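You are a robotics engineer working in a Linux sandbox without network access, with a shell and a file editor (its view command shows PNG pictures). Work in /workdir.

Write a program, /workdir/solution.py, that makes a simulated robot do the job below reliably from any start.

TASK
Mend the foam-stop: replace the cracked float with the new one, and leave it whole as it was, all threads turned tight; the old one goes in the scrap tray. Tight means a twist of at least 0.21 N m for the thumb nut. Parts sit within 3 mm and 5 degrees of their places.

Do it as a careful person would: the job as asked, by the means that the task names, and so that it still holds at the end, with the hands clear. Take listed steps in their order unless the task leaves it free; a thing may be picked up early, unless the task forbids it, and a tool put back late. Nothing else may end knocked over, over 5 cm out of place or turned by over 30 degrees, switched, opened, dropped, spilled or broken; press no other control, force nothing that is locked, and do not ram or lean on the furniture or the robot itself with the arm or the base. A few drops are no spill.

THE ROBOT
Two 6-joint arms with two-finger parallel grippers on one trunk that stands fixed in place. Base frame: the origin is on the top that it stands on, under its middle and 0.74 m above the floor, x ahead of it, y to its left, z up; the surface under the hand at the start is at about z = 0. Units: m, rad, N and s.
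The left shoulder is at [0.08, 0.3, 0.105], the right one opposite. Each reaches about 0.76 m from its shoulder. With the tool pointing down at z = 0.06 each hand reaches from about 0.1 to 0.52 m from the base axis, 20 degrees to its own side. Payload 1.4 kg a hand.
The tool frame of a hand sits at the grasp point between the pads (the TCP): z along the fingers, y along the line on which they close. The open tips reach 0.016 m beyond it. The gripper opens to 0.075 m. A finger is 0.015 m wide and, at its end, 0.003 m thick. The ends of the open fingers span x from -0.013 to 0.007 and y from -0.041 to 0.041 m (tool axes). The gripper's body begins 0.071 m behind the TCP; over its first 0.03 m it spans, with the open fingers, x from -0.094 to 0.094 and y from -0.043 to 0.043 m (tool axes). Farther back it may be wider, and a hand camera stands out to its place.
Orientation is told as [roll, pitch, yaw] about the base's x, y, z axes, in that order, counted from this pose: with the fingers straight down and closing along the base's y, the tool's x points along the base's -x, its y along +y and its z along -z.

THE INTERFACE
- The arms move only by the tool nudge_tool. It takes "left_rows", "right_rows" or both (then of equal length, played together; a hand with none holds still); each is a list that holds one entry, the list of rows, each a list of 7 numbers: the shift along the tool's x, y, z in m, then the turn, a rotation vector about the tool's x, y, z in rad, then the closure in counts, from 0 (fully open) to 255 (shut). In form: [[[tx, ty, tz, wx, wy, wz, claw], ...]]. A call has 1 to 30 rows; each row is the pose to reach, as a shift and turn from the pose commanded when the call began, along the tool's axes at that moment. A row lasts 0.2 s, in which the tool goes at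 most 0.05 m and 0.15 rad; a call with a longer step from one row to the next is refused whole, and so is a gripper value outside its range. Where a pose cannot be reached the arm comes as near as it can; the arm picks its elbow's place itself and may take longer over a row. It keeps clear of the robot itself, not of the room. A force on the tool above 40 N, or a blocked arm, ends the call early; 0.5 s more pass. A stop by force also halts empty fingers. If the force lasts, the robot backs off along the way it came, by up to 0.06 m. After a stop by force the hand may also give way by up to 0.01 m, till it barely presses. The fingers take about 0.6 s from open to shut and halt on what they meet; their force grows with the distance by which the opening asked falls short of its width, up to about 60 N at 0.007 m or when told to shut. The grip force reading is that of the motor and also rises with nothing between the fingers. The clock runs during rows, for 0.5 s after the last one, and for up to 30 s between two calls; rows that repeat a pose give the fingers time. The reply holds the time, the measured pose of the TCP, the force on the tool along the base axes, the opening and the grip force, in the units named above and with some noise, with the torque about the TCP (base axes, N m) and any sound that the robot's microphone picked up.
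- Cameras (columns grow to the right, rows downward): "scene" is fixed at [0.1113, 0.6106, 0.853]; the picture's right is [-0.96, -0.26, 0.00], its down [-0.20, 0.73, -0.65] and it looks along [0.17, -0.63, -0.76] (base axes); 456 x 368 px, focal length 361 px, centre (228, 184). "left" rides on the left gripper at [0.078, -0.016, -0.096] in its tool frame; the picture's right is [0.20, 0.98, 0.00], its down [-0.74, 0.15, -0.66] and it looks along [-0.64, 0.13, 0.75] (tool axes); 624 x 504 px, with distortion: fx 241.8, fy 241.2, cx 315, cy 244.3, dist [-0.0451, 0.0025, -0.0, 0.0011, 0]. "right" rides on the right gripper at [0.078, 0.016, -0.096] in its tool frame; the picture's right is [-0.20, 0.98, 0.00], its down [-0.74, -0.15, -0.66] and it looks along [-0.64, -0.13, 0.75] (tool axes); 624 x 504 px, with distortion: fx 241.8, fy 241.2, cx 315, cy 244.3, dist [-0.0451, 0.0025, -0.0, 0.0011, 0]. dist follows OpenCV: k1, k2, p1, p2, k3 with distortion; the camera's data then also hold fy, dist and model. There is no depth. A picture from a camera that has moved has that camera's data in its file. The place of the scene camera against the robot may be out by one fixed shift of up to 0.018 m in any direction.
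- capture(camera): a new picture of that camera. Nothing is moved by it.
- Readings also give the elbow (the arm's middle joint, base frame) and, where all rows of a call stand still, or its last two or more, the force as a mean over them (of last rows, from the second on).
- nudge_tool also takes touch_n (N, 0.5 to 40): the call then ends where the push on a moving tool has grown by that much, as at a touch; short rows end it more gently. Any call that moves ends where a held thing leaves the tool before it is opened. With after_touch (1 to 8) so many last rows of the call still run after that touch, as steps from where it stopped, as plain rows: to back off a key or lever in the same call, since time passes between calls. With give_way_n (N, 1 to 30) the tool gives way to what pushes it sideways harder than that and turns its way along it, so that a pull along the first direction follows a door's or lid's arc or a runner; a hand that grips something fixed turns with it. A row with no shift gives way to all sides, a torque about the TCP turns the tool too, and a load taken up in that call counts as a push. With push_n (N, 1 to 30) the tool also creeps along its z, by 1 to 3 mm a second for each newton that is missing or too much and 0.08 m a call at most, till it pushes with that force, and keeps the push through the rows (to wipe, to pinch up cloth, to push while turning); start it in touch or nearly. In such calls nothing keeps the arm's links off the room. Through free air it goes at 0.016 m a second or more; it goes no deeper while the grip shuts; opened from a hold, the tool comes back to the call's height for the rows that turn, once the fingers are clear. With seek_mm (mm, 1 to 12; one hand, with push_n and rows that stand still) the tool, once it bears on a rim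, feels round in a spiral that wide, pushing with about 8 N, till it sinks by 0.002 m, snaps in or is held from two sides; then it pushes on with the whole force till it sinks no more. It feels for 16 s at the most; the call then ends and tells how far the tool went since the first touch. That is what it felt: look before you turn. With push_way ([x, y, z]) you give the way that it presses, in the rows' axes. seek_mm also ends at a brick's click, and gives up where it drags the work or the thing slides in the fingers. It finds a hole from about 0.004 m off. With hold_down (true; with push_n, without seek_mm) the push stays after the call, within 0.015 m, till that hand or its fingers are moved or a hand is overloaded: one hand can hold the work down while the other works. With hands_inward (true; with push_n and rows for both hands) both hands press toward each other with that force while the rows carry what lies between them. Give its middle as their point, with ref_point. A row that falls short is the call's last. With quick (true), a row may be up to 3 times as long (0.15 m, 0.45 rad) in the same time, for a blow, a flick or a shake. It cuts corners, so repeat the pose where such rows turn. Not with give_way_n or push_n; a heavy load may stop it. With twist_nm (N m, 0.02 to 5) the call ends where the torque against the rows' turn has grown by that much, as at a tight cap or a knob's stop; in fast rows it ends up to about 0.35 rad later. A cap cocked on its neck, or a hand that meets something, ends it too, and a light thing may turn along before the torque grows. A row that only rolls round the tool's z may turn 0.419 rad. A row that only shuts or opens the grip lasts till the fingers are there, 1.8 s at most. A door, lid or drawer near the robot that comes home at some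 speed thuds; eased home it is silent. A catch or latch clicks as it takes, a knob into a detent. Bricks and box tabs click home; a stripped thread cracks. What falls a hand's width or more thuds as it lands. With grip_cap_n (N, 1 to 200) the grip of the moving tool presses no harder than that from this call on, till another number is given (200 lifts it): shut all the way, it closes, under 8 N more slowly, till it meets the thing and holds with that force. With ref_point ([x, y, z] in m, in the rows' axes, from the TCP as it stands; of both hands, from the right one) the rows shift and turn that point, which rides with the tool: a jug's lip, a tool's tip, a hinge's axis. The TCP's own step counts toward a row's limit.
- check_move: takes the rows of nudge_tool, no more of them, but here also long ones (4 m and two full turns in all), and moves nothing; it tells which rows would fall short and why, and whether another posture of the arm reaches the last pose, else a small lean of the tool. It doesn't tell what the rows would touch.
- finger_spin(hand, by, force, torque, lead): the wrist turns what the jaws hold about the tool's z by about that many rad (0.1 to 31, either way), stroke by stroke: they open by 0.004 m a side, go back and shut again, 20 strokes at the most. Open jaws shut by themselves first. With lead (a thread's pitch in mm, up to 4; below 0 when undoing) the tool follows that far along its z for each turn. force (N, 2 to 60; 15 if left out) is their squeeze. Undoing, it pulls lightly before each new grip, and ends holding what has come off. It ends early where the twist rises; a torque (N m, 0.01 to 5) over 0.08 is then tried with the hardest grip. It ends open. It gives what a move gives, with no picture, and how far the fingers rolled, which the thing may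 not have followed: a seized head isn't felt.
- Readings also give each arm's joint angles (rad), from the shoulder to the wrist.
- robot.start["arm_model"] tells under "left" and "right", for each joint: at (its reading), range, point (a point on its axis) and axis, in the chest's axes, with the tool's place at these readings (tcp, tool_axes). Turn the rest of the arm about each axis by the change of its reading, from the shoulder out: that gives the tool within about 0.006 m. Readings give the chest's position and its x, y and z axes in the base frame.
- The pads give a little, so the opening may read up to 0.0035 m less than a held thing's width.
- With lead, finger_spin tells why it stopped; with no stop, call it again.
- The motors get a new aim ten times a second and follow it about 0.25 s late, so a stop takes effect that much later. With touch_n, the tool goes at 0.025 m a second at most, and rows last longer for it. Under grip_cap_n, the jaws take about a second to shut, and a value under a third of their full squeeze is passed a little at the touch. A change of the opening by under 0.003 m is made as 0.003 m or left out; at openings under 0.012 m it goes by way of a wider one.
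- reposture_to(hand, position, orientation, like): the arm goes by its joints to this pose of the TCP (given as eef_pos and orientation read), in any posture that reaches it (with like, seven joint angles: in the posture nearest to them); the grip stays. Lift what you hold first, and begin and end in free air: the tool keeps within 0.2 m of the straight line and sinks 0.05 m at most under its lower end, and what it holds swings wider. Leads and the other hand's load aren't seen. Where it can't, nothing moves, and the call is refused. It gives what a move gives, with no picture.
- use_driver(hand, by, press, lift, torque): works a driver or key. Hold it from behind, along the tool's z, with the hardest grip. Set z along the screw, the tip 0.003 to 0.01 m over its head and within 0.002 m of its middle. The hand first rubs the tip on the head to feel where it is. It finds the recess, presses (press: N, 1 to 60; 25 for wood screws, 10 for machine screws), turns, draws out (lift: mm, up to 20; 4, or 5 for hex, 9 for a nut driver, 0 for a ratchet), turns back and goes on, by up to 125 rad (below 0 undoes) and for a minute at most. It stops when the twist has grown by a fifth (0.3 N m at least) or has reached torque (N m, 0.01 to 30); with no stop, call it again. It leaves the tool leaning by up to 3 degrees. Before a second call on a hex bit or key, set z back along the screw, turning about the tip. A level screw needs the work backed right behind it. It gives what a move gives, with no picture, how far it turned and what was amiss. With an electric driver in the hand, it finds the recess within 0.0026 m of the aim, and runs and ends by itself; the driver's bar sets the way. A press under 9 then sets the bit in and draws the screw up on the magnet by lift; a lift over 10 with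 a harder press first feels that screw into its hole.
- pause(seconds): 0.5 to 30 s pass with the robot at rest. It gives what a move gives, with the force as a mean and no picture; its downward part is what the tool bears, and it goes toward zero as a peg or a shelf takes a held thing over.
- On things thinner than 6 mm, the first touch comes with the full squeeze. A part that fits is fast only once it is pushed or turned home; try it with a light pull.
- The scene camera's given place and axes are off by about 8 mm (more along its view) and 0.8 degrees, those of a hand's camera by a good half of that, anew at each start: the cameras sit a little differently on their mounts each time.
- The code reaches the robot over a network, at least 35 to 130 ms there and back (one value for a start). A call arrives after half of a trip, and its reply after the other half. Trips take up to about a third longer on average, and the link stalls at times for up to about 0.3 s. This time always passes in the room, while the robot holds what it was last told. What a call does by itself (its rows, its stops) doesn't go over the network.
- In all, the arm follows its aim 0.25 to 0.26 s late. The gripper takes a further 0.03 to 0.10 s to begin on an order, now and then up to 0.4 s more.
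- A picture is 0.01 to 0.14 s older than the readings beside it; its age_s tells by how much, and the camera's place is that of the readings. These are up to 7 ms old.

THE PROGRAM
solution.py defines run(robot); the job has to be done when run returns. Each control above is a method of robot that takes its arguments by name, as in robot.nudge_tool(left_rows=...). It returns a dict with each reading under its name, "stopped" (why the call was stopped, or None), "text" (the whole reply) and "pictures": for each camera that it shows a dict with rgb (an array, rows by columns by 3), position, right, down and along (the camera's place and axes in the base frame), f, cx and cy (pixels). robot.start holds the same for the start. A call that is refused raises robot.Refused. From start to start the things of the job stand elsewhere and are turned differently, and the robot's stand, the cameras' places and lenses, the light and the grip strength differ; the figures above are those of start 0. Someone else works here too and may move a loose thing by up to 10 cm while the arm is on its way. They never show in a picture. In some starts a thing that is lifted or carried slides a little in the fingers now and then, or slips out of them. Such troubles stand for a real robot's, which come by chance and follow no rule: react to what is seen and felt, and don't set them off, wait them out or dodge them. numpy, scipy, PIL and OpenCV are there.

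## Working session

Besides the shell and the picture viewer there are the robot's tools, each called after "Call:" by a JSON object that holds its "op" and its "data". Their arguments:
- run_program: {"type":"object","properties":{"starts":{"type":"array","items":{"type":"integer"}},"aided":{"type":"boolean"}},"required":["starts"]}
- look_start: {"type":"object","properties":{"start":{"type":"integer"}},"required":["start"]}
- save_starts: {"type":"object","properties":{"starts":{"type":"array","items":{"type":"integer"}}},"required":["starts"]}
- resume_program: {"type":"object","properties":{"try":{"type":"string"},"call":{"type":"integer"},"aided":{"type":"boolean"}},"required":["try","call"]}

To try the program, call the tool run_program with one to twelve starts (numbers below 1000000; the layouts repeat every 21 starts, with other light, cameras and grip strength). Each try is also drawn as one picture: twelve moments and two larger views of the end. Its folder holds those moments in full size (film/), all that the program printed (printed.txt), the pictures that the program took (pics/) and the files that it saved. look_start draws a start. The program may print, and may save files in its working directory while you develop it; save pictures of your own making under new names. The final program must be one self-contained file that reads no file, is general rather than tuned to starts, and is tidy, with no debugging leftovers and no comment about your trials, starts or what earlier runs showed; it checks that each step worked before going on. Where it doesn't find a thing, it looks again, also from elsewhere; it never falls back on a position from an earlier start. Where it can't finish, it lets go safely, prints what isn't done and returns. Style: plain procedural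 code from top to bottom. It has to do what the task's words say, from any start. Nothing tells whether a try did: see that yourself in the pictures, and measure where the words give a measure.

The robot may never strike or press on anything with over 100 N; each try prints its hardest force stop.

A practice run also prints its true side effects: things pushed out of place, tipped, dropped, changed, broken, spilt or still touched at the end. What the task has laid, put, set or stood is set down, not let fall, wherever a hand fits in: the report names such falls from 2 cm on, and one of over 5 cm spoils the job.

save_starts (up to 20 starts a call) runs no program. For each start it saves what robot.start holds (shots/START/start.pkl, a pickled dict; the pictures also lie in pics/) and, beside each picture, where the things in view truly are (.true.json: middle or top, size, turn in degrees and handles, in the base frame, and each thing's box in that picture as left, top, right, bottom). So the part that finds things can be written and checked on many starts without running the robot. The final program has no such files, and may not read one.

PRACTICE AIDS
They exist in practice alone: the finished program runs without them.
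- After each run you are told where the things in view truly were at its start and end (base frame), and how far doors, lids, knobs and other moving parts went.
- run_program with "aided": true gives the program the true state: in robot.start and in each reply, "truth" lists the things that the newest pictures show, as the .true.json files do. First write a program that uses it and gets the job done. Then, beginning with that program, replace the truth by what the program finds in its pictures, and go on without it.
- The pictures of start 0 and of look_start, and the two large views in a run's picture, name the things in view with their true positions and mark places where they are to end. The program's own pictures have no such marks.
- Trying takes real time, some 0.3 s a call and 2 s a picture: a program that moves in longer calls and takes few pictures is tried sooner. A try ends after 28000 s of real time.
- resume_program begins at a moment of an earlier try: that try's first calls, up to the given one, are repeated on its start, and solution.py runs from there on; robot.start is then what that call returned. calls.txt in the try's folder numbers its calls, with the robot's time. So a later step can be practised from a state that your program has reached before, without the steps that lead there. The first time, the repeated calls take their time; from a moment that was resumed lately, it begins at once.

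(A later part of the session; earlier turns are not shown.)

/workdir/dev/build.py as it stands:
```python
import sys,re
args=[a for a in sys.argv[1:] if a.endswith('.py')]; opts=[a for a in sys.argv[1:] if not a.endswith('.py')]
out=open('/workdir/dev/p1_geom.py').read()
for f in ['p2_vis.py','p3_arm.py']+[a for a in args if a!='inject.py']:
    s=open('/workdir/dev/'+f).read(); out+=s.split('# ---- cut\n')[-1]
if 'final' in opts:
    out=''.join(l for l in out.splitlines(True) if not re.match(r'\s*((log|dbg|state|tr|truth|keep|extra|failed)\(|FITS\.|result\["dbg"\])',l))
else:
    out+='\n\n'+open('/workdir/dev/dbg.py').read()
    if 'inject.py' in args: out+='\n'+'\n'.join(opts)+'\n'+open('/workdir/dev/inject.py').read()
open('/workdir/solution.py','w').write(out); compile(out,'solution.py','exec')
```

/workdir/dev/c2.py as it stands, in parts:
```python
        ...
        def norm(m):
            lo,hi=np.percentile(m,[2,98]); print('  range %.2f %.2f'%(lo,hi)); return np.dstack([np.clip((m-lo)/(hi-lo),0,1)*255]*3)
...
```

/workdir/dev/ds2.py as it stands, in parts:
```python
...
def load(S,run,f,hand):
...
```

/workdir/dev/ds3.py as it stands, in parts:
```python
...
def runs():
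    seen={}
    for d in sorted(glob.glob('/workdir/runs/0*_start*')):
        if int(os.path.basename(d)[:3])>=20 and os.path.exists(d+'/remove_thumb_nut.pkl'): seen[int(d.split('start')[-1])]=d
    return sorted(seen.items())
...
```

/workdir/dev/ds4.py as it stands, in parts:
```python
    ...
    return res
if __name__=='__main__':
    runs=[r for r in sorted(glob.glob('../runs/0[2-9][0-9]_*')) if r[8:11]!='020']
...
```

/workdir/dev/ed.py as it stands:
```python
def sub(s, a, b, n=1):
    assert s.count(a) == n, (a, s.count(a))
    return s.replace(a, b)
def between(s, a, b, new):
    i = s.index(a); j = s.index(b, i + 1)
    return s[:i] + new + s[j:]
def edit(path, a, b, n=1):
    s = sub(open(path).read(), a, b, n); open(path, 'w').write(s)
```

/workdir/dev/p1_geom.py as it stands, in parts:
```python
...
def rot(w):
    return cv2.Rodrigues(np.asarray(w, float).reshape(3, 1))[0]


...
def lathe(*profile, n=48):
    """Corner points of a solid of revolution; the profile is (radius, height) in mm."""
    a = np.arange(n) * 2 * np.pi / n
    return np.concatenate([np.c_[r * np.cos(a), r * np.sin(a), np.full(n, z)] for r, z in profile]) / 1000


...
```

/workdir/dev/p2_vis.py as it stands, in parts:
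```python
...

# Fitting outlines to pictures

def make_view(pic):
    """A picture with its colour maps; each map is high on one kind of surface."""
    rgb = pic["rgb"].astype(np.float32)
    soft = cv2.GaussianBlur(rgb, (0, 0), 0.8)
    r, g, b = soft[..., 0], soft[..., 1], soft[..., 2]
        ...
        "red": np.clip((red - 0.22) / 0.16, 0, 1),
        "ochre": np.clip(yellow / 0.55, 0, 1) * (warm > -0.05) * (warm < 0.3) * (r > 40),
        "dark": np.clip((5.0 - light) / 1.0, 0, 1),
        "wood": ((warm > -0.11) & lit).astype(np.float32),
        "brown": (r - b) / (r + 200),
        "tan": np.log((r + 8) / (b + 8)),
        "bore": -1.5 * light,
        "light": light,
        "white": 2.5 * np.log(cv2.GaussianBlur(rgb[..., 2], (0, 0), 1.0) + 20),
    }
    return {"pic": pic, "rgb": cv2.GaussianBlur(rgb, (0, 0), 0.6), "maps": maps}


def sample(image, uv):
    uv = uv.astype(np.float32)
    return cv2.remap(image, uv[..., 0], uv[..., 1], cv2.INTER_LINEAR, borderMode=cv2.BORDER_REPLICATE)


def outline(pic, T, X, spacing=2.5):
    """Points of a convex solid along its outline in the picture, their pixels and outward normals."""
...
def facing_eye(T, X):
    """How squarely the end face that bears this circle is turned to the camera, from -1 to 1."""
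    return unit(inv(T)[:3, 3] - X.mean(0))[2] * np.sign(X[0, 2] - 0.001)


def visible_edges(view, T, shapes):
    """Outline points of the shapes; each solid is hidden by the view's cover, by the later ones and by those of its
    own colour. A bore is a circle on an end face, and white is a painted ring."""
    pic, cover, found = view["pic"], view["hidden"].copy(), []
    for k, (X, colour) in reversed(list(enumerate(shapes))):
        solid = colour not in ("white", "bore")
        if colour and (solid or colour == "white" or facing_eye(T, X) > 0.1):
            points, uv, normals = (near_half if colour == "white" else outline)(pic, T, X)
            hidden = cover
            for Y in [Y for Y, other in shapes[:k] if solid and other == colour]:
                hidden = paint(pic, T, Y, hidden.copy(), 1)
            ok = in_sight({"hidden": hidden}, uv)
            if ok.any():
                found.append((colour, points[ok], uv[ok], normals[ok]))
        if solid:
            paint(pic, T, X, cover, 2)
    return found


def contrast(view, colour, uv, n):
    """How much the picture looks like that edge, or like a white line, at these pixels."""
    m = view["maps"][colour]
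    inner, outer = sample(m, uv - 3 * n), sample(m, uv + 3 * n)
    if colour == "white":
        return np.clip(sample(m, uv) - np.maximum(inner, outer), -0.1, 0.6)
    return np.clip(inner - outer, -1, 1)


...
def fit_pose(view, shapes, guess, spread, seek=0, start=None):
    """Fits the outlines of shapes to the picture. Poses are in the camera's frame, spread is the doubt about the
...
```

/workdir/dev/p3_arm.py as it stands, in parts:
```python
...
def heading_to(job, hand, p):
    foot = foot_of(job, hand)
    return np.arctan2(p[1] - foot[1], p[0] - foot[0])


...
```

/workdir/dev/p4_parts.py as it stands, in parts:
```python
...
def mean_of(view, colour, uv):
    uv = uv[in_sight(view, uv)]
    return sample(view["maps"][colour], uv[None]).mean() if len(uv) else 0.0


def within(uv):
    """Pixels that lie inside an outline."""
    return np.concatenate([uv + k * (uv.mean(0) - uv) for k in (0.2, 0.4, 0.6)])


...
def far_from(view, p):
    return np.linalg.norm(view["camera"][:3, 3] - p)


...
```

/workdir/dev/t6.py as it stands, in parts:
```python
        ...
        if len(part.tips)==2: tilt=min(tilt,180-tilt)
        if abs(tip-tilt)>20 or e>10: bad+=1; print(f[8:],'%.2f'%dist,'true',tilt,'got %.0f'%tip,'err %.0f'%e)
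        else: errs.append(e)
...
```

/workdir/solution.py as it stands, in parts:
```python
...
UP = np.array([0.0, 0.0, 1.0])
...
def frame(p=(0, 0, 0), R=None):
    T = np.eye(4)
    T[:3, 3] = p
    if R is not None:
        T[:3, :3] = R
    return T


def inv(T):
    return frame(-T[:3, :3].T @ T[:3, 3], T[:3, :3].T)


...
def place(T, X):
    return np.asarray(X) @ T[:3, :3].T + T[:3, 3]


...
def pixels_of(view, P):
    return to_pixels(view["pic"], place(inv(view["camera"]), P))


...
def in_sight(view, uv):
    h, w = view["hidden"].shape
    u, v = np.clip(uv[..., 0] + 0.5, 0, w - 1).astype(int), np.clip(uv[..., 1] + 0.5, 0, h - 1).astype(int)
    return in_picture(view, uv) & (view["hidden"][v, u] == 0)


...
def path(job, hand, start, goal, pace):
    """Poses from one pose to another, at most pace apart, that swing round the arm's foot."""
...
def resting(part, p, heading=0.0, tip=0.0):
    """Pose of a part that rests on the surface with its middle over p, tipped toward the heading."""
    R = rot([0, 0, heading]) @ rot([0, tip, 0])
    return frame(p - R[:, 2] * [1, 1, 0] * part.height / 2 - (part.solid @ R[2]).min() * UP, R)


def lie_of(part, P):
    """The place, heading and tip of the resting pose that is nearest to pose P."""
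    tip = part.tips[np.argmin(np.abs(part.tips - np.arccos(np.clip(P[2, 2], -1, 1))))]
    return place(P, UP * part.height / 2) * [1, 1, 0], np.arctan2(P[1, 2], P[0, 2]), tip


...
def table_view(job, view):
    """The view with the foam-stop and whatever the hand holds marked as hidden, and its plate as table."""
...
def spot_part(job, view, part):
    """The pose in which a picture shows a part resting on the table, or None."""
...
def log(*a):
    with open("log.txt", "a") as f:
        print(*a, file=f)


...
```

```bash
cd /workdir/dev; cat > ds5.py <<'EOF'
import sys,glob,os,pickle
S={}; exec(open(os.environ.get('SOL','/workdir/solution.py')).read().split('# practice only')[0],S)
S['dbg']=S['log']=lambda *a:None
from ds2 import *
globals().update({k:v for k,v in S.items() if not k.startswith('__')})
INDEX=pickle.load(open('/tmp/ch/index.pkl','rb'))
def get(e):
    run,f,c,yaw,tilt,sighted=e[:6]
    job,v=load(S,run,f,'left' if 'left' in os.path.basename(f) else 'right')
    return job,v
def true_pose(job,e,heading=0.0):
    return resting(job.parts[2],e[2]*[1,1,0],heading,np.pi/2 if 20<e[4]<160 else 0.0)
EOF
cat > ds6.py <<'EOF'
from ds5 import *
out=[]
for e in INDEX:
    if e[2] is None: out.append(e+(0,0,0)); continue
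    job,v=get(e); P=true_pose(job,e); ch=job.parts[2]
    if place(inv(v['camera']),e[2])[2]<0.06: out.append(e+(0,0,0)); continue
    uv=pixels_of(v,place(P,ch.solid)); d=e[2]+0.015*UP-v['camera'][:3,3]
    out.append(e+(in_sight(table_view(job,v),uv).mean(),np.linalg.norm(d),np.degrees(np.arctan2(np.hypot(d[0],d[1]),-d[2]))))
pickle.dump(out,open('/tmp/ch/index.pkl','wb'))
vis=[e for e in out if e[6]>0.9]
print(len(vis),np.histogram([e[7] for e in vis],[0,.2,.25,.3,.35,.4,.5,.6,1])[0])
EOF
OMP_NUM_THREADS=1 timeout 550 python3 ds6.py
cat > c3.py <<'EOF'
from ds5 import *
import random
random.seed(int(sys.argv[1])); lo,hi=map(float,sys.argv[2:4]); lying=len(sys.argv)>4
vis=[e for e in INDEX if e[6]>0.9 and lo<e[7]<hi and (20<e[4]<160)==lying]; random.shuffle(vis)
tiles=[];runs=set()
for e in vis:
    if e[0] in runs and not lying: continue
    runs.add(e[0])
    job,v=get(e); u=pixels_of(v,e[2][None])[0]; half=int(241*0.075/e[7])+6
    im=np.pad(v['pic']['rgb'].astype(np.float32),((200,200),(200,200),(0,0)),'edge')
    s=cv2.GaussianBlur(im,(0,0),1.0); x,y=int(u[0])+200,int(u[1])+200
    im,s=im[y-half:y+half,x-half:x+half],s[y-half:y+half,x-half:x+half]
    m=np.log(s[...,2]+8)-1.7*np.log(s[...,0]+8); m=np.clip((m-np.median(m))/0.7+0.35,0,1)*255
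    t=np.hstack([cv2.resize(a,(200,200),interpolation=cv2.INTER_CUBIC) for a in (im,np.dstack([m]*3))]).clip(0,255).astype(np.uint8)
    cv2.putText(t,e[1][8:].replace('/pics','').replace('start',''),(2,10),0,0.35,(0,255,0)); tiles.append(t)
    if len(tiles)==30: break
while len(tiles)%5: tiles.append(tiles[0]*0)
Image.fromarray(np.vstack([np.hstack(tiles[i:i+5]) for i in range(0,len(tiles),5)])).save('/tmp/c3.png')
EOF
python3 c3.py 1 0.1 0.35
```

```text
374 [232  20  86  20  12   1   3   0]
```

View /tmp/c3.png

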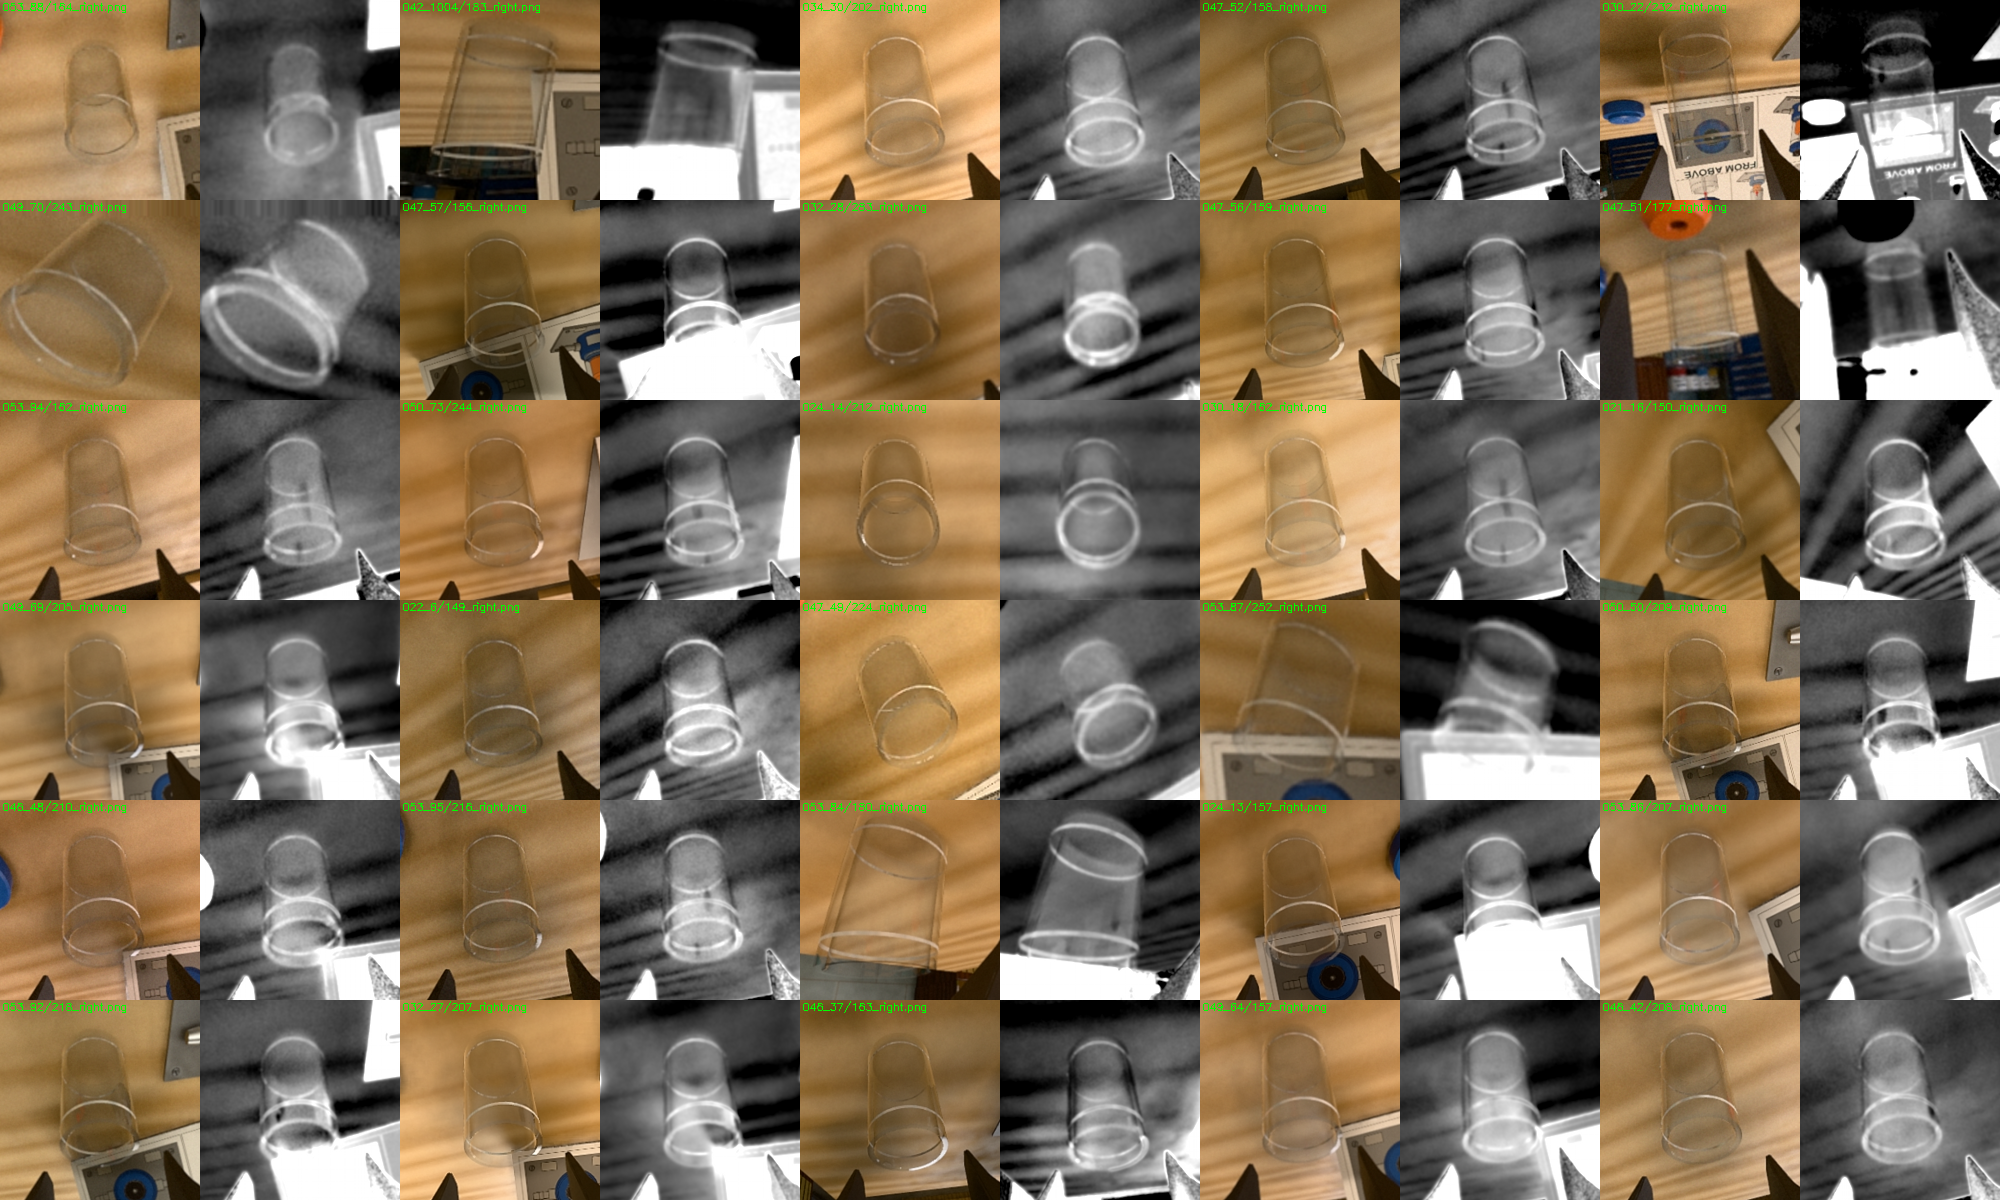

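```bash
cd /workdir/dev; cat > t13.py <<'EOF'
from ds5 import *
from multiprocessing import Pool
import time
def one(e):
    job,v=get(e); ch=job.parts[2]; t=time.process_time()
    P=spot_part(job,v,ch)
    r=None if P is None else lie_of(ch,P)
    r2=None
    if e[2] is not None and e[6]>0.9 and not 20<e[4]<160:
        ch.pose=frame([0.0015,-0.001,0])@true_pose(job,e); P=fit_known(job,v,ch) if 0 else spot_part(job,v,ch); r2=None if P is None else lie_of(ch,P)
    return r,r2,time.process_time()-t,v['camera'][:3,3]
def report(R,verbose=True):
    n={}
    for e,(r,r2,t,eye) in R:
        vis=e[2] is not None and e[6]>0.9; ly=20<e[4]<160
        for mode,x in (('blind',r),('known',r2)):
            if mode=='known' and not(vis and not ly): continue
            err=None if x is None or e[2] is None else np.linalg.norm((x[0]-e[2])[:2])*1000
            ok=err is not None and err<(8 if e[7]<0.3 else 20) and (x[2]>1)==ly
            key=(mode,('lying' if ly else 'upright') if vis else 'absent','ok' if ok else 'none' if x is None else 'WRONG')
            n.setdefault(key,[]).append(err or 0)
            if verbose and (key[2]=='WRONG' or (vis and not ok)): print(*key,e[1][8:],'d %.2f obl %.0f'%e[7:9],'' if x is None else 'got %s tip %.0f from %.2f'%(np.round(x[0][:2],3),np.degrees(x[2]),np.linalg.norm(eye-x[0])),'' if err is None else 'err %.0f'%err)
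    for k in sorted(n): print(k,len(n[k]),np.round(np.percentile(n[k],[50,90,100]),1) if k[2]=='ok' else '')
    print('time',np.mean([r[1][2] for r in R]))
if __name__=='__main__':
    E=INDEX[::int(sys.argv[2])] if len(sys.argv)>2 else INDEX
    with Pool(2) as p: R=list(zip(E,p.map(one,E,8)))
    pickle.dump(R,open('/tmp/ch/'+sys.argv[1]+'.pkl','wb')); report(R)
EOF
cp ../solution.py /tmp/ch/base.py; (SOL=/tmp/ch/base.py OMP_NUM_THREADS=1 timeout 3000 python3 t13.py base > /tmp/ch/base.txt 2>&1 &) ; python3 c3.py 2 0.1 0.7 lying
```

```text
(no output)
```

View /tmp/c3.png

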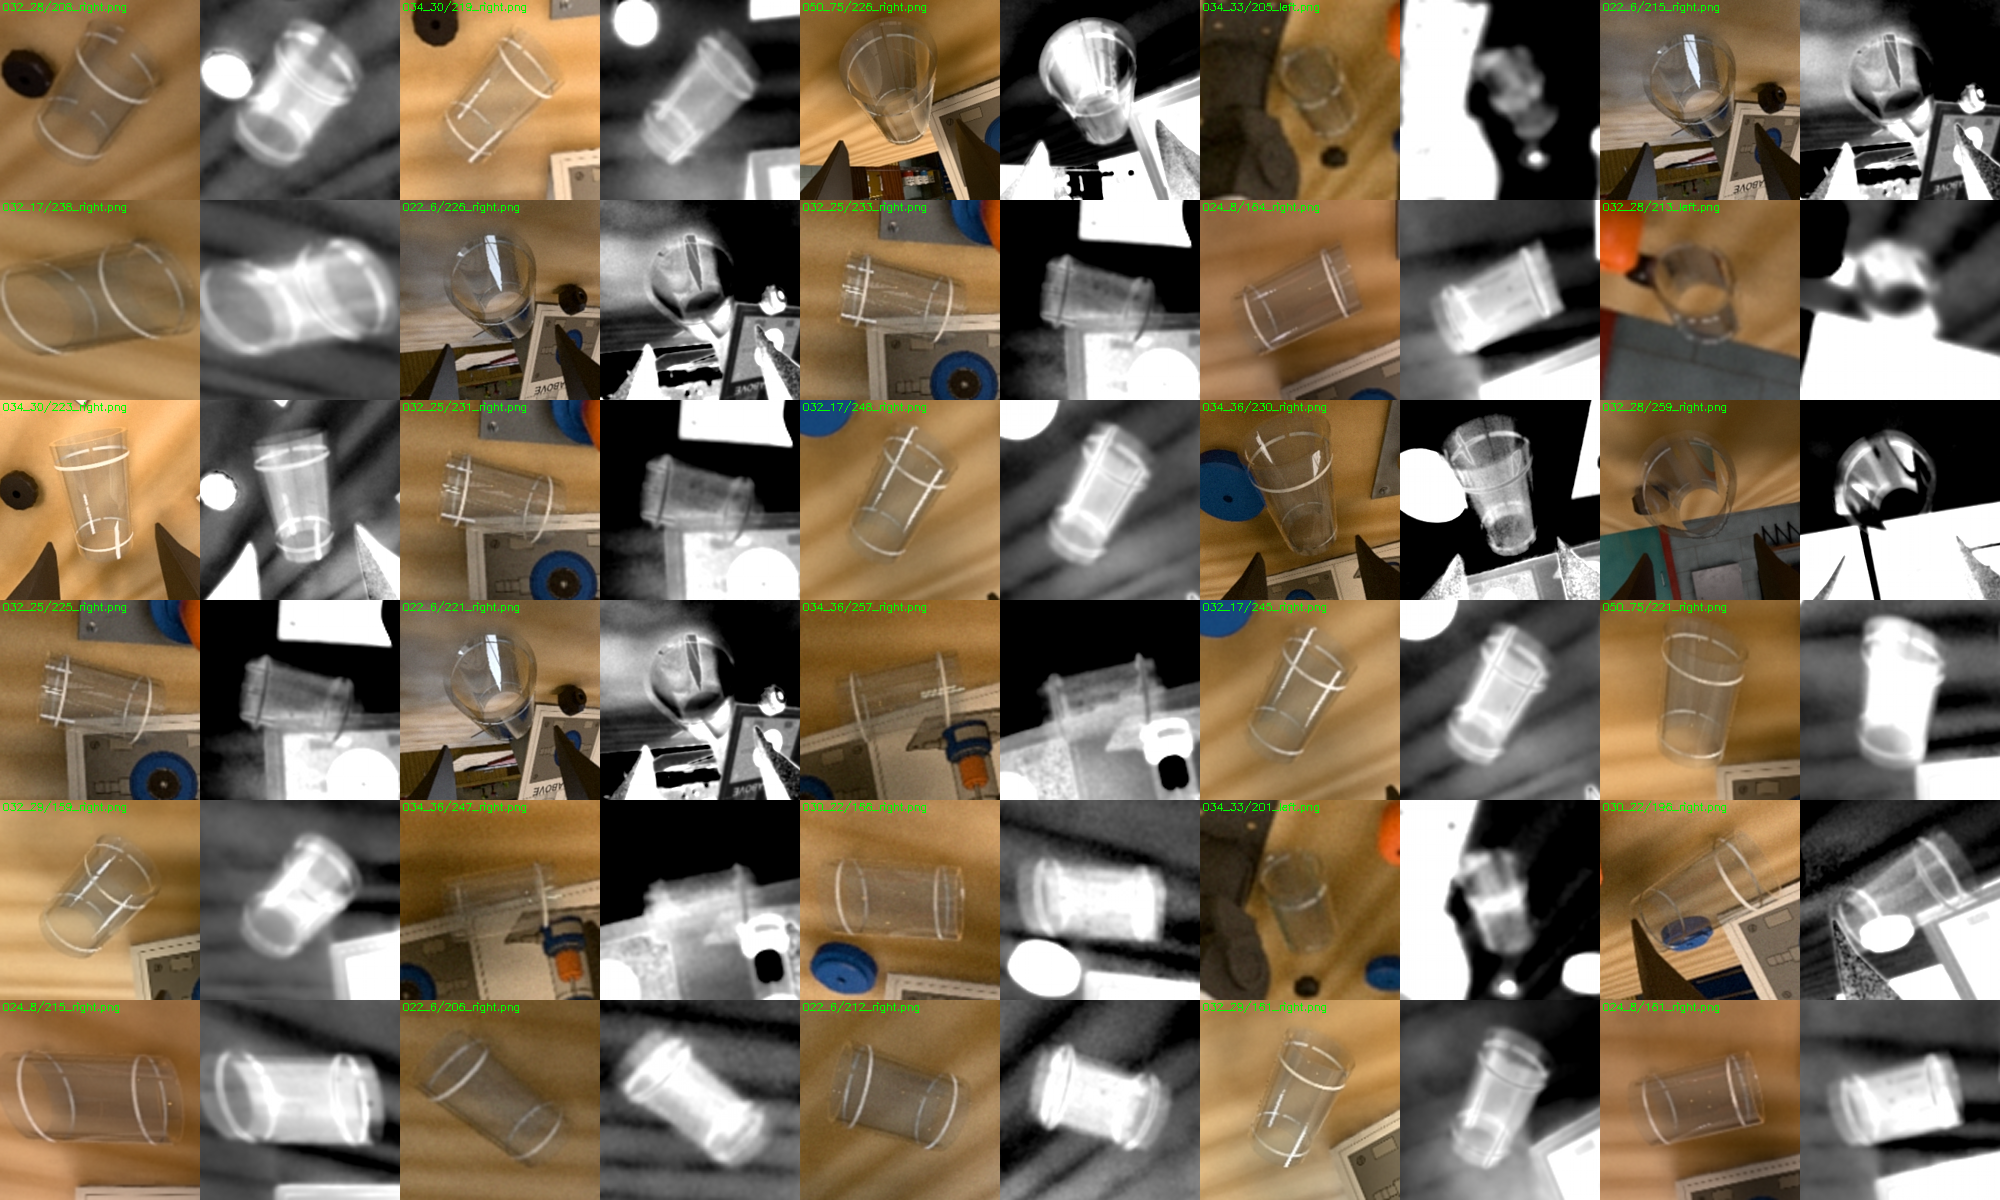

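```bash
cd /workdir/dev; python3 - <<'EOF'
from ed import edit
edit('p2_vis.py','''        "white": 2.5 * np.log(cv2.GaussianBlur(rgb[..., 2], (0, 0), 1.0) + 20),
''','''        "white": 2.5 * np.log(cv2.GaussianBlur(rgb[..., 2], (0, 0), 1.0) + 20),
        "grey": 2.5 * cv2.GaussianBlur(np.log(b + 8) - 1.7 * np.log(r + 8), (0, 0), 0.7),
''')
edit('p2_vis.py','''# Fitting outlines to pictures

''','''# Fitting outlines to pictures

LINES = ("white", "grey")


''')
edit('p2_vis.py','''own colour. A bore is a circle on an end face, and white is a painted ring."""''','''own colour. A bore is a circle on an end face; white and grey are rings on a clear tube."""''')
edit('p2_vis.py','''        solid = colour not in ("white", "bore")
        if colour and (solid or colour == "white" or facing_eye(T, X) > 0.1):''','''        solid = colour not in ("bore", *LINES)
        if colour and (colour != "bore" or facing_eye(T, X) > 0.1):''')
edit('p2_vis.py','''or like a white line, at these pixels."""''','''or like that line, at these pixels."""''')
edit('p2_vis.py','''    if colour == "white":
        return np.clip(''','''    if colour in LINES:
        return np.clip(''')
edit('p2_vis.py','''    if colour == "white":
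        before,''','''    if colour in LINES:
        before,''')
EOF
python3 build.py p4_parts.py p5_job.py
cat > t14.py <<'EOF'
from ds5 import *
out=[]
for e in INDEX:
    if not(e[2] is not None and e[6]>0.9 and not 20<e[4]<160): continue
    if len(out)%1 : continue
    job,v=get(e); ch=job.parts[2]; v=table_view(job,v)
    row=[]
    for rim in eval(sys.argv[1]):
        sh=[(lathe(rz,n=96),'grey') for rz in ((26.7,12),(26.7,78),rim)]
        P=true_pose(job,e); fit=fit_pose(v,sh,inv(v['camera'])@P,[0.008,0.008,0.001,0.01,0.01,1e-4],6)
        d=(v['camera']@fit['T'])[:3,3]-P[:3,3]; d=rot([0,0,-heading_to(job,'right',P[:3,3])])@d
        row.append([fit['share'],*([l.mean() for l in fit['lines']]+[0,0,0])[:3],*(d*1000)])
    out.append((e,row))
    if e[0].endswith('88') or e[0].endswith('047_start50'): print(e[1][8:],'%.2f %.0f'%e[7:9],np.round(row[0],2))
A=np.array([r for _,r in out]); np.set_printoptions(precision=2,suppress=True)
for k in range(A.shape[1]): print(np.percentile(A[:,k],[5,25,50,75,95],axis=0))
EOF
OMP_NUM_THREADS=1 timeout 500 python3 t14.py "[(25,90),(24.5,90),(25.5,90)]"; cat /tmp/ch/base.txt
```

```text
047_start50/pics/162_right.png 0.17 46 [ 0.4   0.57  0.27  0.36 -1.64 -2.53 -0.46]
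047_start50/pics/236_left.png 0.38 54 [ 0.33  0.53  0.43  0.03  2.43 -5.59 -0.04]
047_start50/pics/255_left.png 0.50 63 [0.26 0.54 0.1  0.18 1.78 2.93 0.03]
047_start50/pics/261_right.png 0.17 46 [ 0.61  0.57  0.59  0.68  0.84 -3.72 -1.16]
047_start50/pics/240_right.png 0.25 24 [ 0.44  0.33  0.52  0.44 -0.05 -3.53 -0.49]
047_start50/pics/215_right.png 0.24 19 [ 0.37  0.07  0.4   0.61  0.3  -3.   -0.6 ]
047_start50/pics/217_right.png 0.25 26 [ 0.46  0.29  0.61  0.48  1.43 -3.36 -0.62]
053_start88/pics/162_right.png 0.16 46 [ 0.24  0.14  0.16  0.42 -0.01 -0.11 -1.18]
053_start88/pics/164_right.png 0.28 36 [ 0.14  0.    0.15  0.26 -0.83 -2.37 -0.17]
053_start88/pics/166_right.png 0.25 29 [ 0.33  0.12  0.45  0.41 -0.19 -0.59 -0.32]
053_start88/pics/168_right.png 0.32 46 [ 0.1   0.    0.17  0.12 -0.49 -2.   -0.06]
053_start88/pics/171_right.png 0.31 45 [ 0.05  0.    0.09  0.07 -3.49 -4.34 -0.09]
053_start88/pics/178_right.png 0.36 51 [ 0.26  0.15  0.53  0.07  0.09  0.27 -0.35]
053_start88/pics/217_right.png 0.27 37 [ 0.14  0.04  0.11  0.26 -0.67 -1.67 -0.12]
[[ 0.23  0.15  0.07  0.06 -4.06 -3.74 -2.38]
 [ 0.34  0.38  0.28  0.15 -1.85 -2.45 -1.81]
 [ 0.41  0.52  0.47  0.26 -0.66 -1.47 -1.08]
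 [ 0.5   0.62  0.64  0.39  0.41 -0.66 -0.49]
 [ 0.61  0.82  0.82  0.58  2.16  0.37  0.1 ]]
[[ 0.23  0.14  0.08  0.07 -4.22 -3.78 -2.23]
 [ 0.35  0.38  0.29  0.2  -1.9  -2.39 -1.63]
 [ 0.44  0.52  0.45  0.36 -0.71 -1.42 -0.95]
 [ 0.53  0.62  0.62  0.51  0.35 -0.64 -0.48]
 [ 0.65  0.81  0.83  0.69  2.08  0.38  0.16]]
[[ 0.21  0.19  0.05  0.03 -4.36 -3.75 -2.6 ]
 [ 0.31  0.38  0.25  0.08 -1.8  -2.47 -1.86]
 [ 0.37  0.52  0.47  0.16 -0.62 -1.49 -1.13]
 [ 0.45  0.61  0.64  0.26  0.38 -0.68 -0.43]
 [ 0.56  0.82  0.82  0.42  2.09  0.45  0.06]]
```

```bash
cd /workdir/dev; cat > t15.py <<'EOF'
from ds5 import *
np.set_printoptions(precision=2,suppress=True,linewidth=220)
E=[e for e in INDEX if e[2] is not None and e[6]>0.9 and not 20<e[4]<160]
for e in [e for e in E if e[0].endswith('88')][:4]+E[100::60]:
    job,v=get(e); v=table_view(job,v)
    sh=[(lathe(rz,n=96),'grey') for rz in ((26.7,12),(26.7,78),(24.5,90))]
    P=true_pose(job,e); fit=fit_pose(v,sh,inv(v['camera'])@P,[0.008,0.008,0.001,0.01,0.01,1e-4],6)
    print(e[1][8:],'%.2f %.0f'%e[7:9])
    s=np.arange(-8,8.1,1)
    for X,_ in sh:
        pts,uv,n=outline(v['pic'],fit['T'],X)
        eye=inv(fit['T'])[:2,3]; near=(pts[:,:2]@eye)>0
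        for half in (near,~near):
            m=sample(v['maps']['grey'],uv[half][:,None]+s[None,:,None]*n[half][:,None]); m=m-m[:,8:9]
            print('   ',np.median(m,0))
EOF
OMP_NUM_THREADS=1 timeout 500 python3 t15.py; cat /tmp/ch/base.txt
```

```text
053_start88/pics/162_right.png 0.16 46
    [ 0.12  0.11  0.09  0.07  0.05  0.02  0.01 -0.    0.   -0.03 -0.07 -0.09 -0.12 -0.14 -0.16 -0.19 -0.21]
    [-0.05 -0.05 -0.06 -0.06 -0.06 -0.04 -0.02 -0.    0.   -0.02 -0.05 -0.08 -0.09 -0.09 -0.08 -0.08 -0.07]
    [ 0.08  0.05  0.04  0.03  0.01 -0.01 -0.   -0.    0.   -0.02 -0.05 -0.09 -0.12 -0.15 -0.16 -0.16 -0.14]
    [-0.1  -0.11 -0.11 -0.12 -0.09 -0.03  0.05  0.05  0.   -0.07 -0.11 -0.13 -0.14 -0.15 -0.15 -0.18 -0.18]
    [-0.17 -0.17 -0.19 -0.2  -0.17 -0.14 -0.09 -0.03  0.   -0.   -0.02 -0.05 -0.07 -0.11 -0.12 -0.12 -0.13]
    [-0.22 -0.21 -0.21 -0.2  -0.18 -0.14 -0.07 -0.02  0.   -0.03 -0.1  -0.19 -0.25 -0.3  -0.3  -0.32 -0.32]
053_start88/pics/164_right.png 0.28 36
    [ 0.14  0.12  0.1   0.08  0.07  0.06  0.05  0.04  0.   -0.05 -0.11 -0.14 -0.15 -0.15 -0.15 -0.16 -0.17]
    [-0.04  0.04  0.06  0.05  0.01  0.    0.01  0.01  0.   -0.02 -0.04 -0.05 -0.07 -0.09 -0.07 -0.09 -0.08]
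    [ 0.03  0.03  0.02 -0.    0.01  0.01  0.01  0.01  0.   -0.04 -0.11 -0.17 -0.21 -0.24 -0.26 -0.26 -0.27]
    [-0.17 -0.17 -0.17 -0.16 -0.15 -0.11 -0.05 -0.01  0.   -0.01 -0.03 -0.04 -0.02 -0.07 -0.11 -0.15 -0.2 ]
    [-0.11 -0.13 -0.14 -0.15 -0.17 -0.15 -0.11 -0.05  0.   -0.   -0.07 -0.15 -0.19 -0.18 -0.16 -0.16 -0.18]
    [-0.08 -0.03 -0.    0.   -0.01 -0.02 -0.01  0.01  0.   -0.04 -0.1  -0.15 -0.19 -0.22 -0.23 -0.23 -0.23]
053_start88/pics/166_right.png 0.25 29
    [ 0.02 -0.   -0.02 -0.04 -0.04 -0.05 -0.03 -0.    0.   -0.03 -0.07 -0.07 -0.1  -0.09 -0.11 -0.1  -0.12]
    [ 0.07  0.04  0.02  0.    0.   -0.   -0.01 -0.    0.   -0.01 -0.04 -0.06 -0.07 -0.08 -0.07 -0.08 -0.08]
    [ 0.01 -0.02 -0.06 -0.14 -0.15 -0.13 -0.08 -0.02  0.   -0.04 -0.13 -0.22 -0.25 -0.26 -0.29 -0.28 -0.28]
    [-0.19 -0.19 -0.19 -0.2  -0.19 -0.14 -0.07 -0.02  0.   -0.02 -0.06 -0.08 -0.08 -0.1  -0.13 -0.17 -0.22]
    [-0.25 -0.27 -0.27 -0.25 -0.22 -0.18 -0.11 -0.04  0.   -0.03 -0.13 -0.25 -0.31 -0.35 -0.34 -0.33 -0.32]
    [-0.1  -0.06 -0.01  0.   -0.02 -0.03 -0.02  0.    0.   -0.03 -0.07 -0.11 -0.14 -0.15 -0.16 -0.15 -0.14]
053_start88/pics/168_right.png 0.32 46
    [ 0.02  0.03  0.03  0.03  0.01  0.02  0.03  0.01  0.   -0.02 -0.03 -0.05 -0.07 -0.08 -0.1  -0.08 -0.09]
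    [-0.07 -0.06 -0.06 -0.06 -0.04 -0.02 -0.02 -0.01  0.   -0.01 -0.04 -0.07 -0.07 -0.07 -0.06 -0.05 -0.06]
    [ 0.    0.01  0.01  0.   -0.02 -0.02 -0.01  0.    0.   -0.04 -0.09 -0.12 -0.14 -0.14 -0.15 -0.15 -0.15]
    [-0.04 -0.06 -0.06 -0.06 -0.06 -0.04 -0.01  0.01  0.   -0.04 -0.1  -0.13 -0.11 -0.11 -0.15 -0.17 -0.16]
    [-0.16 -0.16 -0.16 -0.18 -0.18 -0.15 -0.1  -0.04  0.    0.01 -0.01 -0.03 -0.03 -0.02 -0.02 -0.05 -0.11]
    [ 0.1   0.11  0.07  0.04  0.01 -0.01 -0.01  0.    0.   -0.03 -0.06 -0.07 -0.07 -0.06 -0.06 -0.06 -0.08]
034_start30/pics/153_right.png 0.16 46
    [-0.22 -0.23 -0.25 -0.27 -0.27 -0.23 -0.13 -0.03  0.   -0.05 -0.17 -0.3  -0.39 -0.44 -0.49 -0.52 -0.52]
    [-0.07 -0.07 -0.08 -0.1  -0.11 -0.09 -0.05 -0.02  0.   -0.02 -0.08 -0.13 -0.16 -0.19 -0.21 -0.21 -0.2 ]
    [-0.1  -0.14 -0.15 -0.16 -0.17 -0.15 -0.1  -0.03  0.   -0.01 -0.04 -0.11 -0.18 -0.22 -0.24 -0.23 -0.23]
    [-0.18 -0.19 -0.19 -0.19 -0.15 -0.1  -0.03  0.01  0.   -0.05 -0.13 -0.21 -0.26 -0.27 -0.25 -0.26 -0.22]
    [-0.35 -0.35 -0.34 -0.32 -0.27 -0.19 -0.09 -0.03  0.   -0.03 -0.1  -0.17 -0.23 -0.28 -0.33 -0.36 -0.39]
    [-0.17 -0.19 -0.15 -0.15 -0.14 -0.11 -0.06 -0.01  0.   -0.04 -0.13 -0.27 -0.4  -0.5  -0.55 -0.57 -0.58]
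046_start46/pics/205_right.png 0.28 46
    [-0.04 -0.03 -0.03 -0.02 -0.03 -0.    0.03  0.05  0.   -0.08 -0.15 -0.21 -0.25 -0.3  -0.34 -0.37 -0.4 ]
    [-0.11 -0.09 -0.06 -0.05 -0.05 -0.06 -0.06 -0.03  0.    0.   -0.03 -0.1  -0.14 -0.16 -0.17 -0.17 -0.17]
    [-0.21 -0.22 -0.21 -0.2  -0.18 -0.14 -0.08 -0.02  0.   -0.04 -0.14 -0.21 -0.23 -0.23 -0.23 -0.21 -0.2 ]
    [-0.27 -0.28 -0.29 -0.3  -0.29 -0.23 -0.13 -0.03  0.   -0.08 -0.2  -0.3  -0.35 -0.37 -0.37 -0.37 -0.36]
    [-0.25 -0.25 -0.26 -0.25 -0.22 -0.18 -0.11 -0.04  0.   -0.   -0.02 -0.05 -0.06 -0.07 -0.06 -0.05 -0.04]
    [ 0.33  0.24  0.13  0.04 -0.01 -0.02 -0.01  0.    0.   -0.03 -0.1  -0.17 -0.23 -0.25 -0.26 -0.27 -0.27]
049_start67/pics/209_right.png 0.17 46
    [-0.21 -0.22 -0.25 -0.27 -0.26 -0.21 -0.11 -0.04  0.   -0.04 -0.16 -0.3  -0.39 -0.45 -0.49 -0.52 -0.53]
    [-0.16 -0.14 -0.14 -0.1  -0.07 -0.06 -0.03 -0.01  0.   -0.02 -0.06 -0.1  -0.11 -0.11 -0.1  -0.09 -0.1 ]
    [-0.09 -0.11 -0.13 -0.14 -0.15 -0.13 -0.08 -0.02  0.   -0.02 -0.06 -0.12 -0.19 -0.22 -0.25 -0.25 -0.27]
    [-0.1  -0.09 -0.1  -0.08 -0.05 -0.01  0.01  0.02  0.   -0.03 -0.06 -0.08 -0.08 -0.08 -0.06 -0.04 -0.01]
    [-0.19 -0.21 -0.22 -0.22 -0.18 -0.14 -0.09 -0.03  0.   -0.01 -0.05 -0.09 -0.13 -0.16 -0.17 -0.19 -0.2 ]
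    [-0.09 -0.09 -0.09 -0.09 -0.04  0.03  0.06  0.05  0.   -0.05 -0.13 -0.23 -0.33 -0.39 -0.44 -0.46 -0.47]
050_start82/pics/205_right.png 0.17 46
    [-0.21 -0.23 -0.22 -0.22 -0.21 -0.16 -0.09 -0.02  0.   -0.05 -0.14 -0.23 -0.31 -0.36 -0.4  -0.45 -0.48]
    [-0.31 -0.27 -0.25 -0.24 -0.22 -0.17 -0.1  -0.03  0.   -0.04 -0.1  -0.15 -0.18 -0.17 -0.18 -0.16 -0.17]
    [-0.17 -0.17 -0.17 -0.17 -0.17 -0.15 -0.1  -0.03  0.   -0.01 -0.06 -0.13 -0.18 -0.19 -0.18 -0.18 -0.2 ]
    [-0.19 -0.18 -0.18 -0.17 -0.14 -0.07  0.01  0.05  0.   -0.09 -0.16 -0.19 -0.22 -0.21 -0.22 -0.23 -0.24]
    [-0.26 -0.27 -0.29 -0.28 -0.24 -0.18 -0.09 -0.02  0.   -0.03 -0.09 -0.16 -0.2  -0.23 -0.26 -0.27 -0.29]
    [-0.17 -0.19 -0.21 -0.22 -0.23 -0.18 -0.09 -0.02  0.   -0.04 -0.13 -0.26 -0.38 -0.46 -0.58 -0.6  -0.61]
```

```bash
cd /workdir/dev; cat > t16.py <<'EOF'
from ds5 import *
np.set_printoptions(precision=2,suppress=True,linewidth=220)
E=[e for e in INDEX if e[2] is not None and e[6]>0.9 and not 20<e[4]<160]
for e in [e for e in E if e[0].endswith('88')]+E[100::30]:
    job,v=get(e); v=table_view(job,v); ch=job.parts[2]
    m=v['maps']['white']; ridge=m[3:-3]-np.maximum(m[:-6],m[6:]); wood=cv2.erode(v['maps']['wood']*(v['hidden']==0),np.ones((15,15)))[3:-3]>0; wood[250:]=False
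    print(e[1][8:],'%.2f %.0f'%e[7:9],'noise',np.percentile(ridge[wood],[50,90,99]),end=' ')
    for gain in (1,2,3):
        w=dict(v,maps=dict(white=m*gain))
        P=true_pose(job,e); fit=fit_pose(w,ch.shapes,inv(v['camera'])@P,[0.008,0.008,0.001,0.01,0.01,1e-4],6)
        d=(v['camera']@fit['T'])[:3,3]-P[:3,3]
        print('| g%d'%gain,np.array([l.mean() for l in fit['lines']]),np.round(d[:2]*1000),end=' ')
    print()
EOF
OMP_NUM_THREADS=1 timeout 500 python3 t16.py; cat /tmp/ch/base.txt
```

```text
053_start88/pics/162_right.png 0.16 46 noise [-0.06  0.01  0.1 ] | g1 [0.24 0.36] [-1. -0.] | g2 [0.3  0.48] [-0. -0.] | g3 [0.36 0.55] [-0. -0.] 
053_start88/pics/164_right.png 0.28 36 noise [-0.08  0.01  0.1 ] | g1 [0.06 0.43] [-1. -3.] | g2 [0.14 0.46] [-1. -3.] | g3 [0.26 0.46] [-1. -3.] 
053_start88/pics/166_right.png 0.25 29 noise [-0.08  0.01  0.13] | g1 [0.52 0.61] [-1. -1.] | g2 [0.73 0.64] [-1. -1.] | g3 [0.82 0.7 ] [-1. -1.] 
053_start88/pics/168_right.png 0.32 46 noise [-0.09  0.01  0.13] | g1 [0.11 0.22] [-6. -3.] | g2 [0.11 0.41] [-6. -3.] | g3 [0.11 0.43] [-6. -3.] 
053_start88/pics/171_right.png 0.31 45 noise [-0.07  0.01  0.07] | g1 [0.19 0.19] [-1. -2.] | g2 [0.41 0.16] [-0. -1.] | g3 [0.43 0.22] [-0. -1.] 
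053_start88/pics/178_right.png 0.36 51 noise [-0.06  0.01  0.09] | g1 [0.05 0.39] [ 1. -0.] | g2 [0.18 0.45] [ 1. -0.] | g3 [0.18 0.47] [ 1. -1.] 
053_start88/pics/217_right.png 0.27 37 noise [-0.08  0.01  0.09] | g1 [0.06 0.4 ] [-1. -2.] | g2 [0.2  0.43] [-1. -2.] | g3 [0.26 0.43] [-1. -2.] 
034_start30/pics/153_right.png 0.16 46 noise [-0.05  0.01  0.1 ] | g1 [1. 1.] [-1. -1.] | g2 [1. 1.] [-2. -1.] | g3 [1. 1.] [-2. -1.] 
042_start1006/pics/154_right.png 0.17 46 noise [-0.06  0.01  0.1 ] | g1 [0.7  0.91] [-4. -0.] | g2 [0.73 0.94] [-4. -1.] | g3 [0.73 0.94] [-4. -1.] 
046_start46/pics/205_right.png 0.28 46 noise [-0.08  0.    0.16] | g1 [0.19 0.78] [ 1. -0.] | g2 [0.25 0.81] [ 1. -0.] | g3 [0.28 0.86] [ 1. -0.] 
047_start56/pics/159_right.png 0.16 47 noise [-0.07  0.    0.08] | g1 [0.85 1.  ] [-0. -1.] | g2 [0.85 1.  ] [-0. -1.] | g3 [0.85 1.  ] [-0. -2.] 
049_start67/pics/209_right.png 0.17 46 noise [-0.07  0.    0.12] | g1 [0.65 0.94] [-1. -2.] | g2 [0.79 0.97] [-1. -3.] | g3 [0.79 0.97] [-1. -3.] 
050_start74/pics/217_right.png 0.17 48 noise [-0.07  0.    0.07] | g1 [0.82 0.97] [-5. -1.] | g2 [0.85 0.97] [-5. -1.] | g3 [0.88 0.97] [-5. -1.] 
050_start82/pics/205_right.png 0.17 46 noise [-0.07  0.01  0.1 ] | g1 [0.73 0.94] [-2. -1.] | g2 [0.82 0.94] [-2. -1.] | g3 [0.82 0.94] [-2. -1.] 
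053_start91/pics/221_right.png 0.16 46 noise [-0.07  0.    0.08] | g1 [0.76 1.  ] [-1.  0.] | g2 [0.85 1.  ] [-1.  0.] | g3 [0.88 1.  ] [-1.  0.] 
```

```bash
cd /workdir/dev; cat /tmp/ch/base.txt; cat > t17.py <<'EOF'
from ds5 import *
from multiprocessing import Pool
np.set_printoptions(precision=2,suppress=True,linewidth=220)
def rim_score(view,spots):
    uv=pixels_of(view,spots[:,None]+lathe((16,90),(24.5,90),(33,90),n=24))
    grey=sample(view['maps']['grey'],uv).reshape(-1,3,24)
    ok=(in_sight(view,uv)*sample(view['maps']['wood'],uv)).reshape(-1,3,24)[:,2]
    return (np.clip(grey[:,1]-grey[:,::2].max(1),-0.05,0.15)*ok).mean(1)
def body(view,ch,p):
    _,uv,n=outline(view['pic'],inv(view['camera'])@frame(p),ch.solid)
    if not len(uv): return 0,0,0
    m=view['maps']['grey']; d=sample(m,(uv-4*n)[None])[0]-sample(m,(uv+5*n)[None])[0]
    return np.clip(d,-0.1,0.15).mean(),mean_of(view,'wood',uv+5*n),mean_of(view,'wood',within(uv))
def one(e):
    job,v=get(e); v=table_view(job,v); ch=job.parts[2]
    grid=np.arange(-0.33,0.33,0.004); spots=v['camera'][:3,3]*[1,1,0]+np.dstack(np.meshgrid(grid,grid,0.0)).reshape(-1,3)
    spots=spots[in_sight(v,pixels_of(v,spots+0.09*UP))&(place(inv(v['camera']),spots+0.09*UP)[:,2]>0.06)]
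    if not len(spots): return None
    s=rim_score(v,spots); out=[]
    for k in range(3):
        p=spots[np.argmax(s)]; s[np.linalg.norm(spots-p,axis=1)<0.02]=-1
        g=np.arange(-0.004,0.0041,0.001); fine=p+np.dstack(np.meshgrid(g,g,0.0)).reshape(-1,3); f=rim_score(v,fine); p=fine[np.argmax(f)]
        out.append((p,f.max(),*body(v,ch,p),far_from(v,p)))
    return out
if __name__=='__main__':
    with Pool(2) as p: R=list(zip(INDEX,p.map(one,INDEX,8)))
    pickle.dump(R,open('/tmp/ch/rim.pkl','wb'))
EOF
pgrep -f t13.py
```

```text
14135
14137
14139
14140
```

```bash
for i in $(seq 57); do pgrep -f t13.py >/dev/null || break; sleep 10; done; cat /tmp/ch/base.txt; pgrep -f t13.py
```

```text
14135
14137
14139
14140
```

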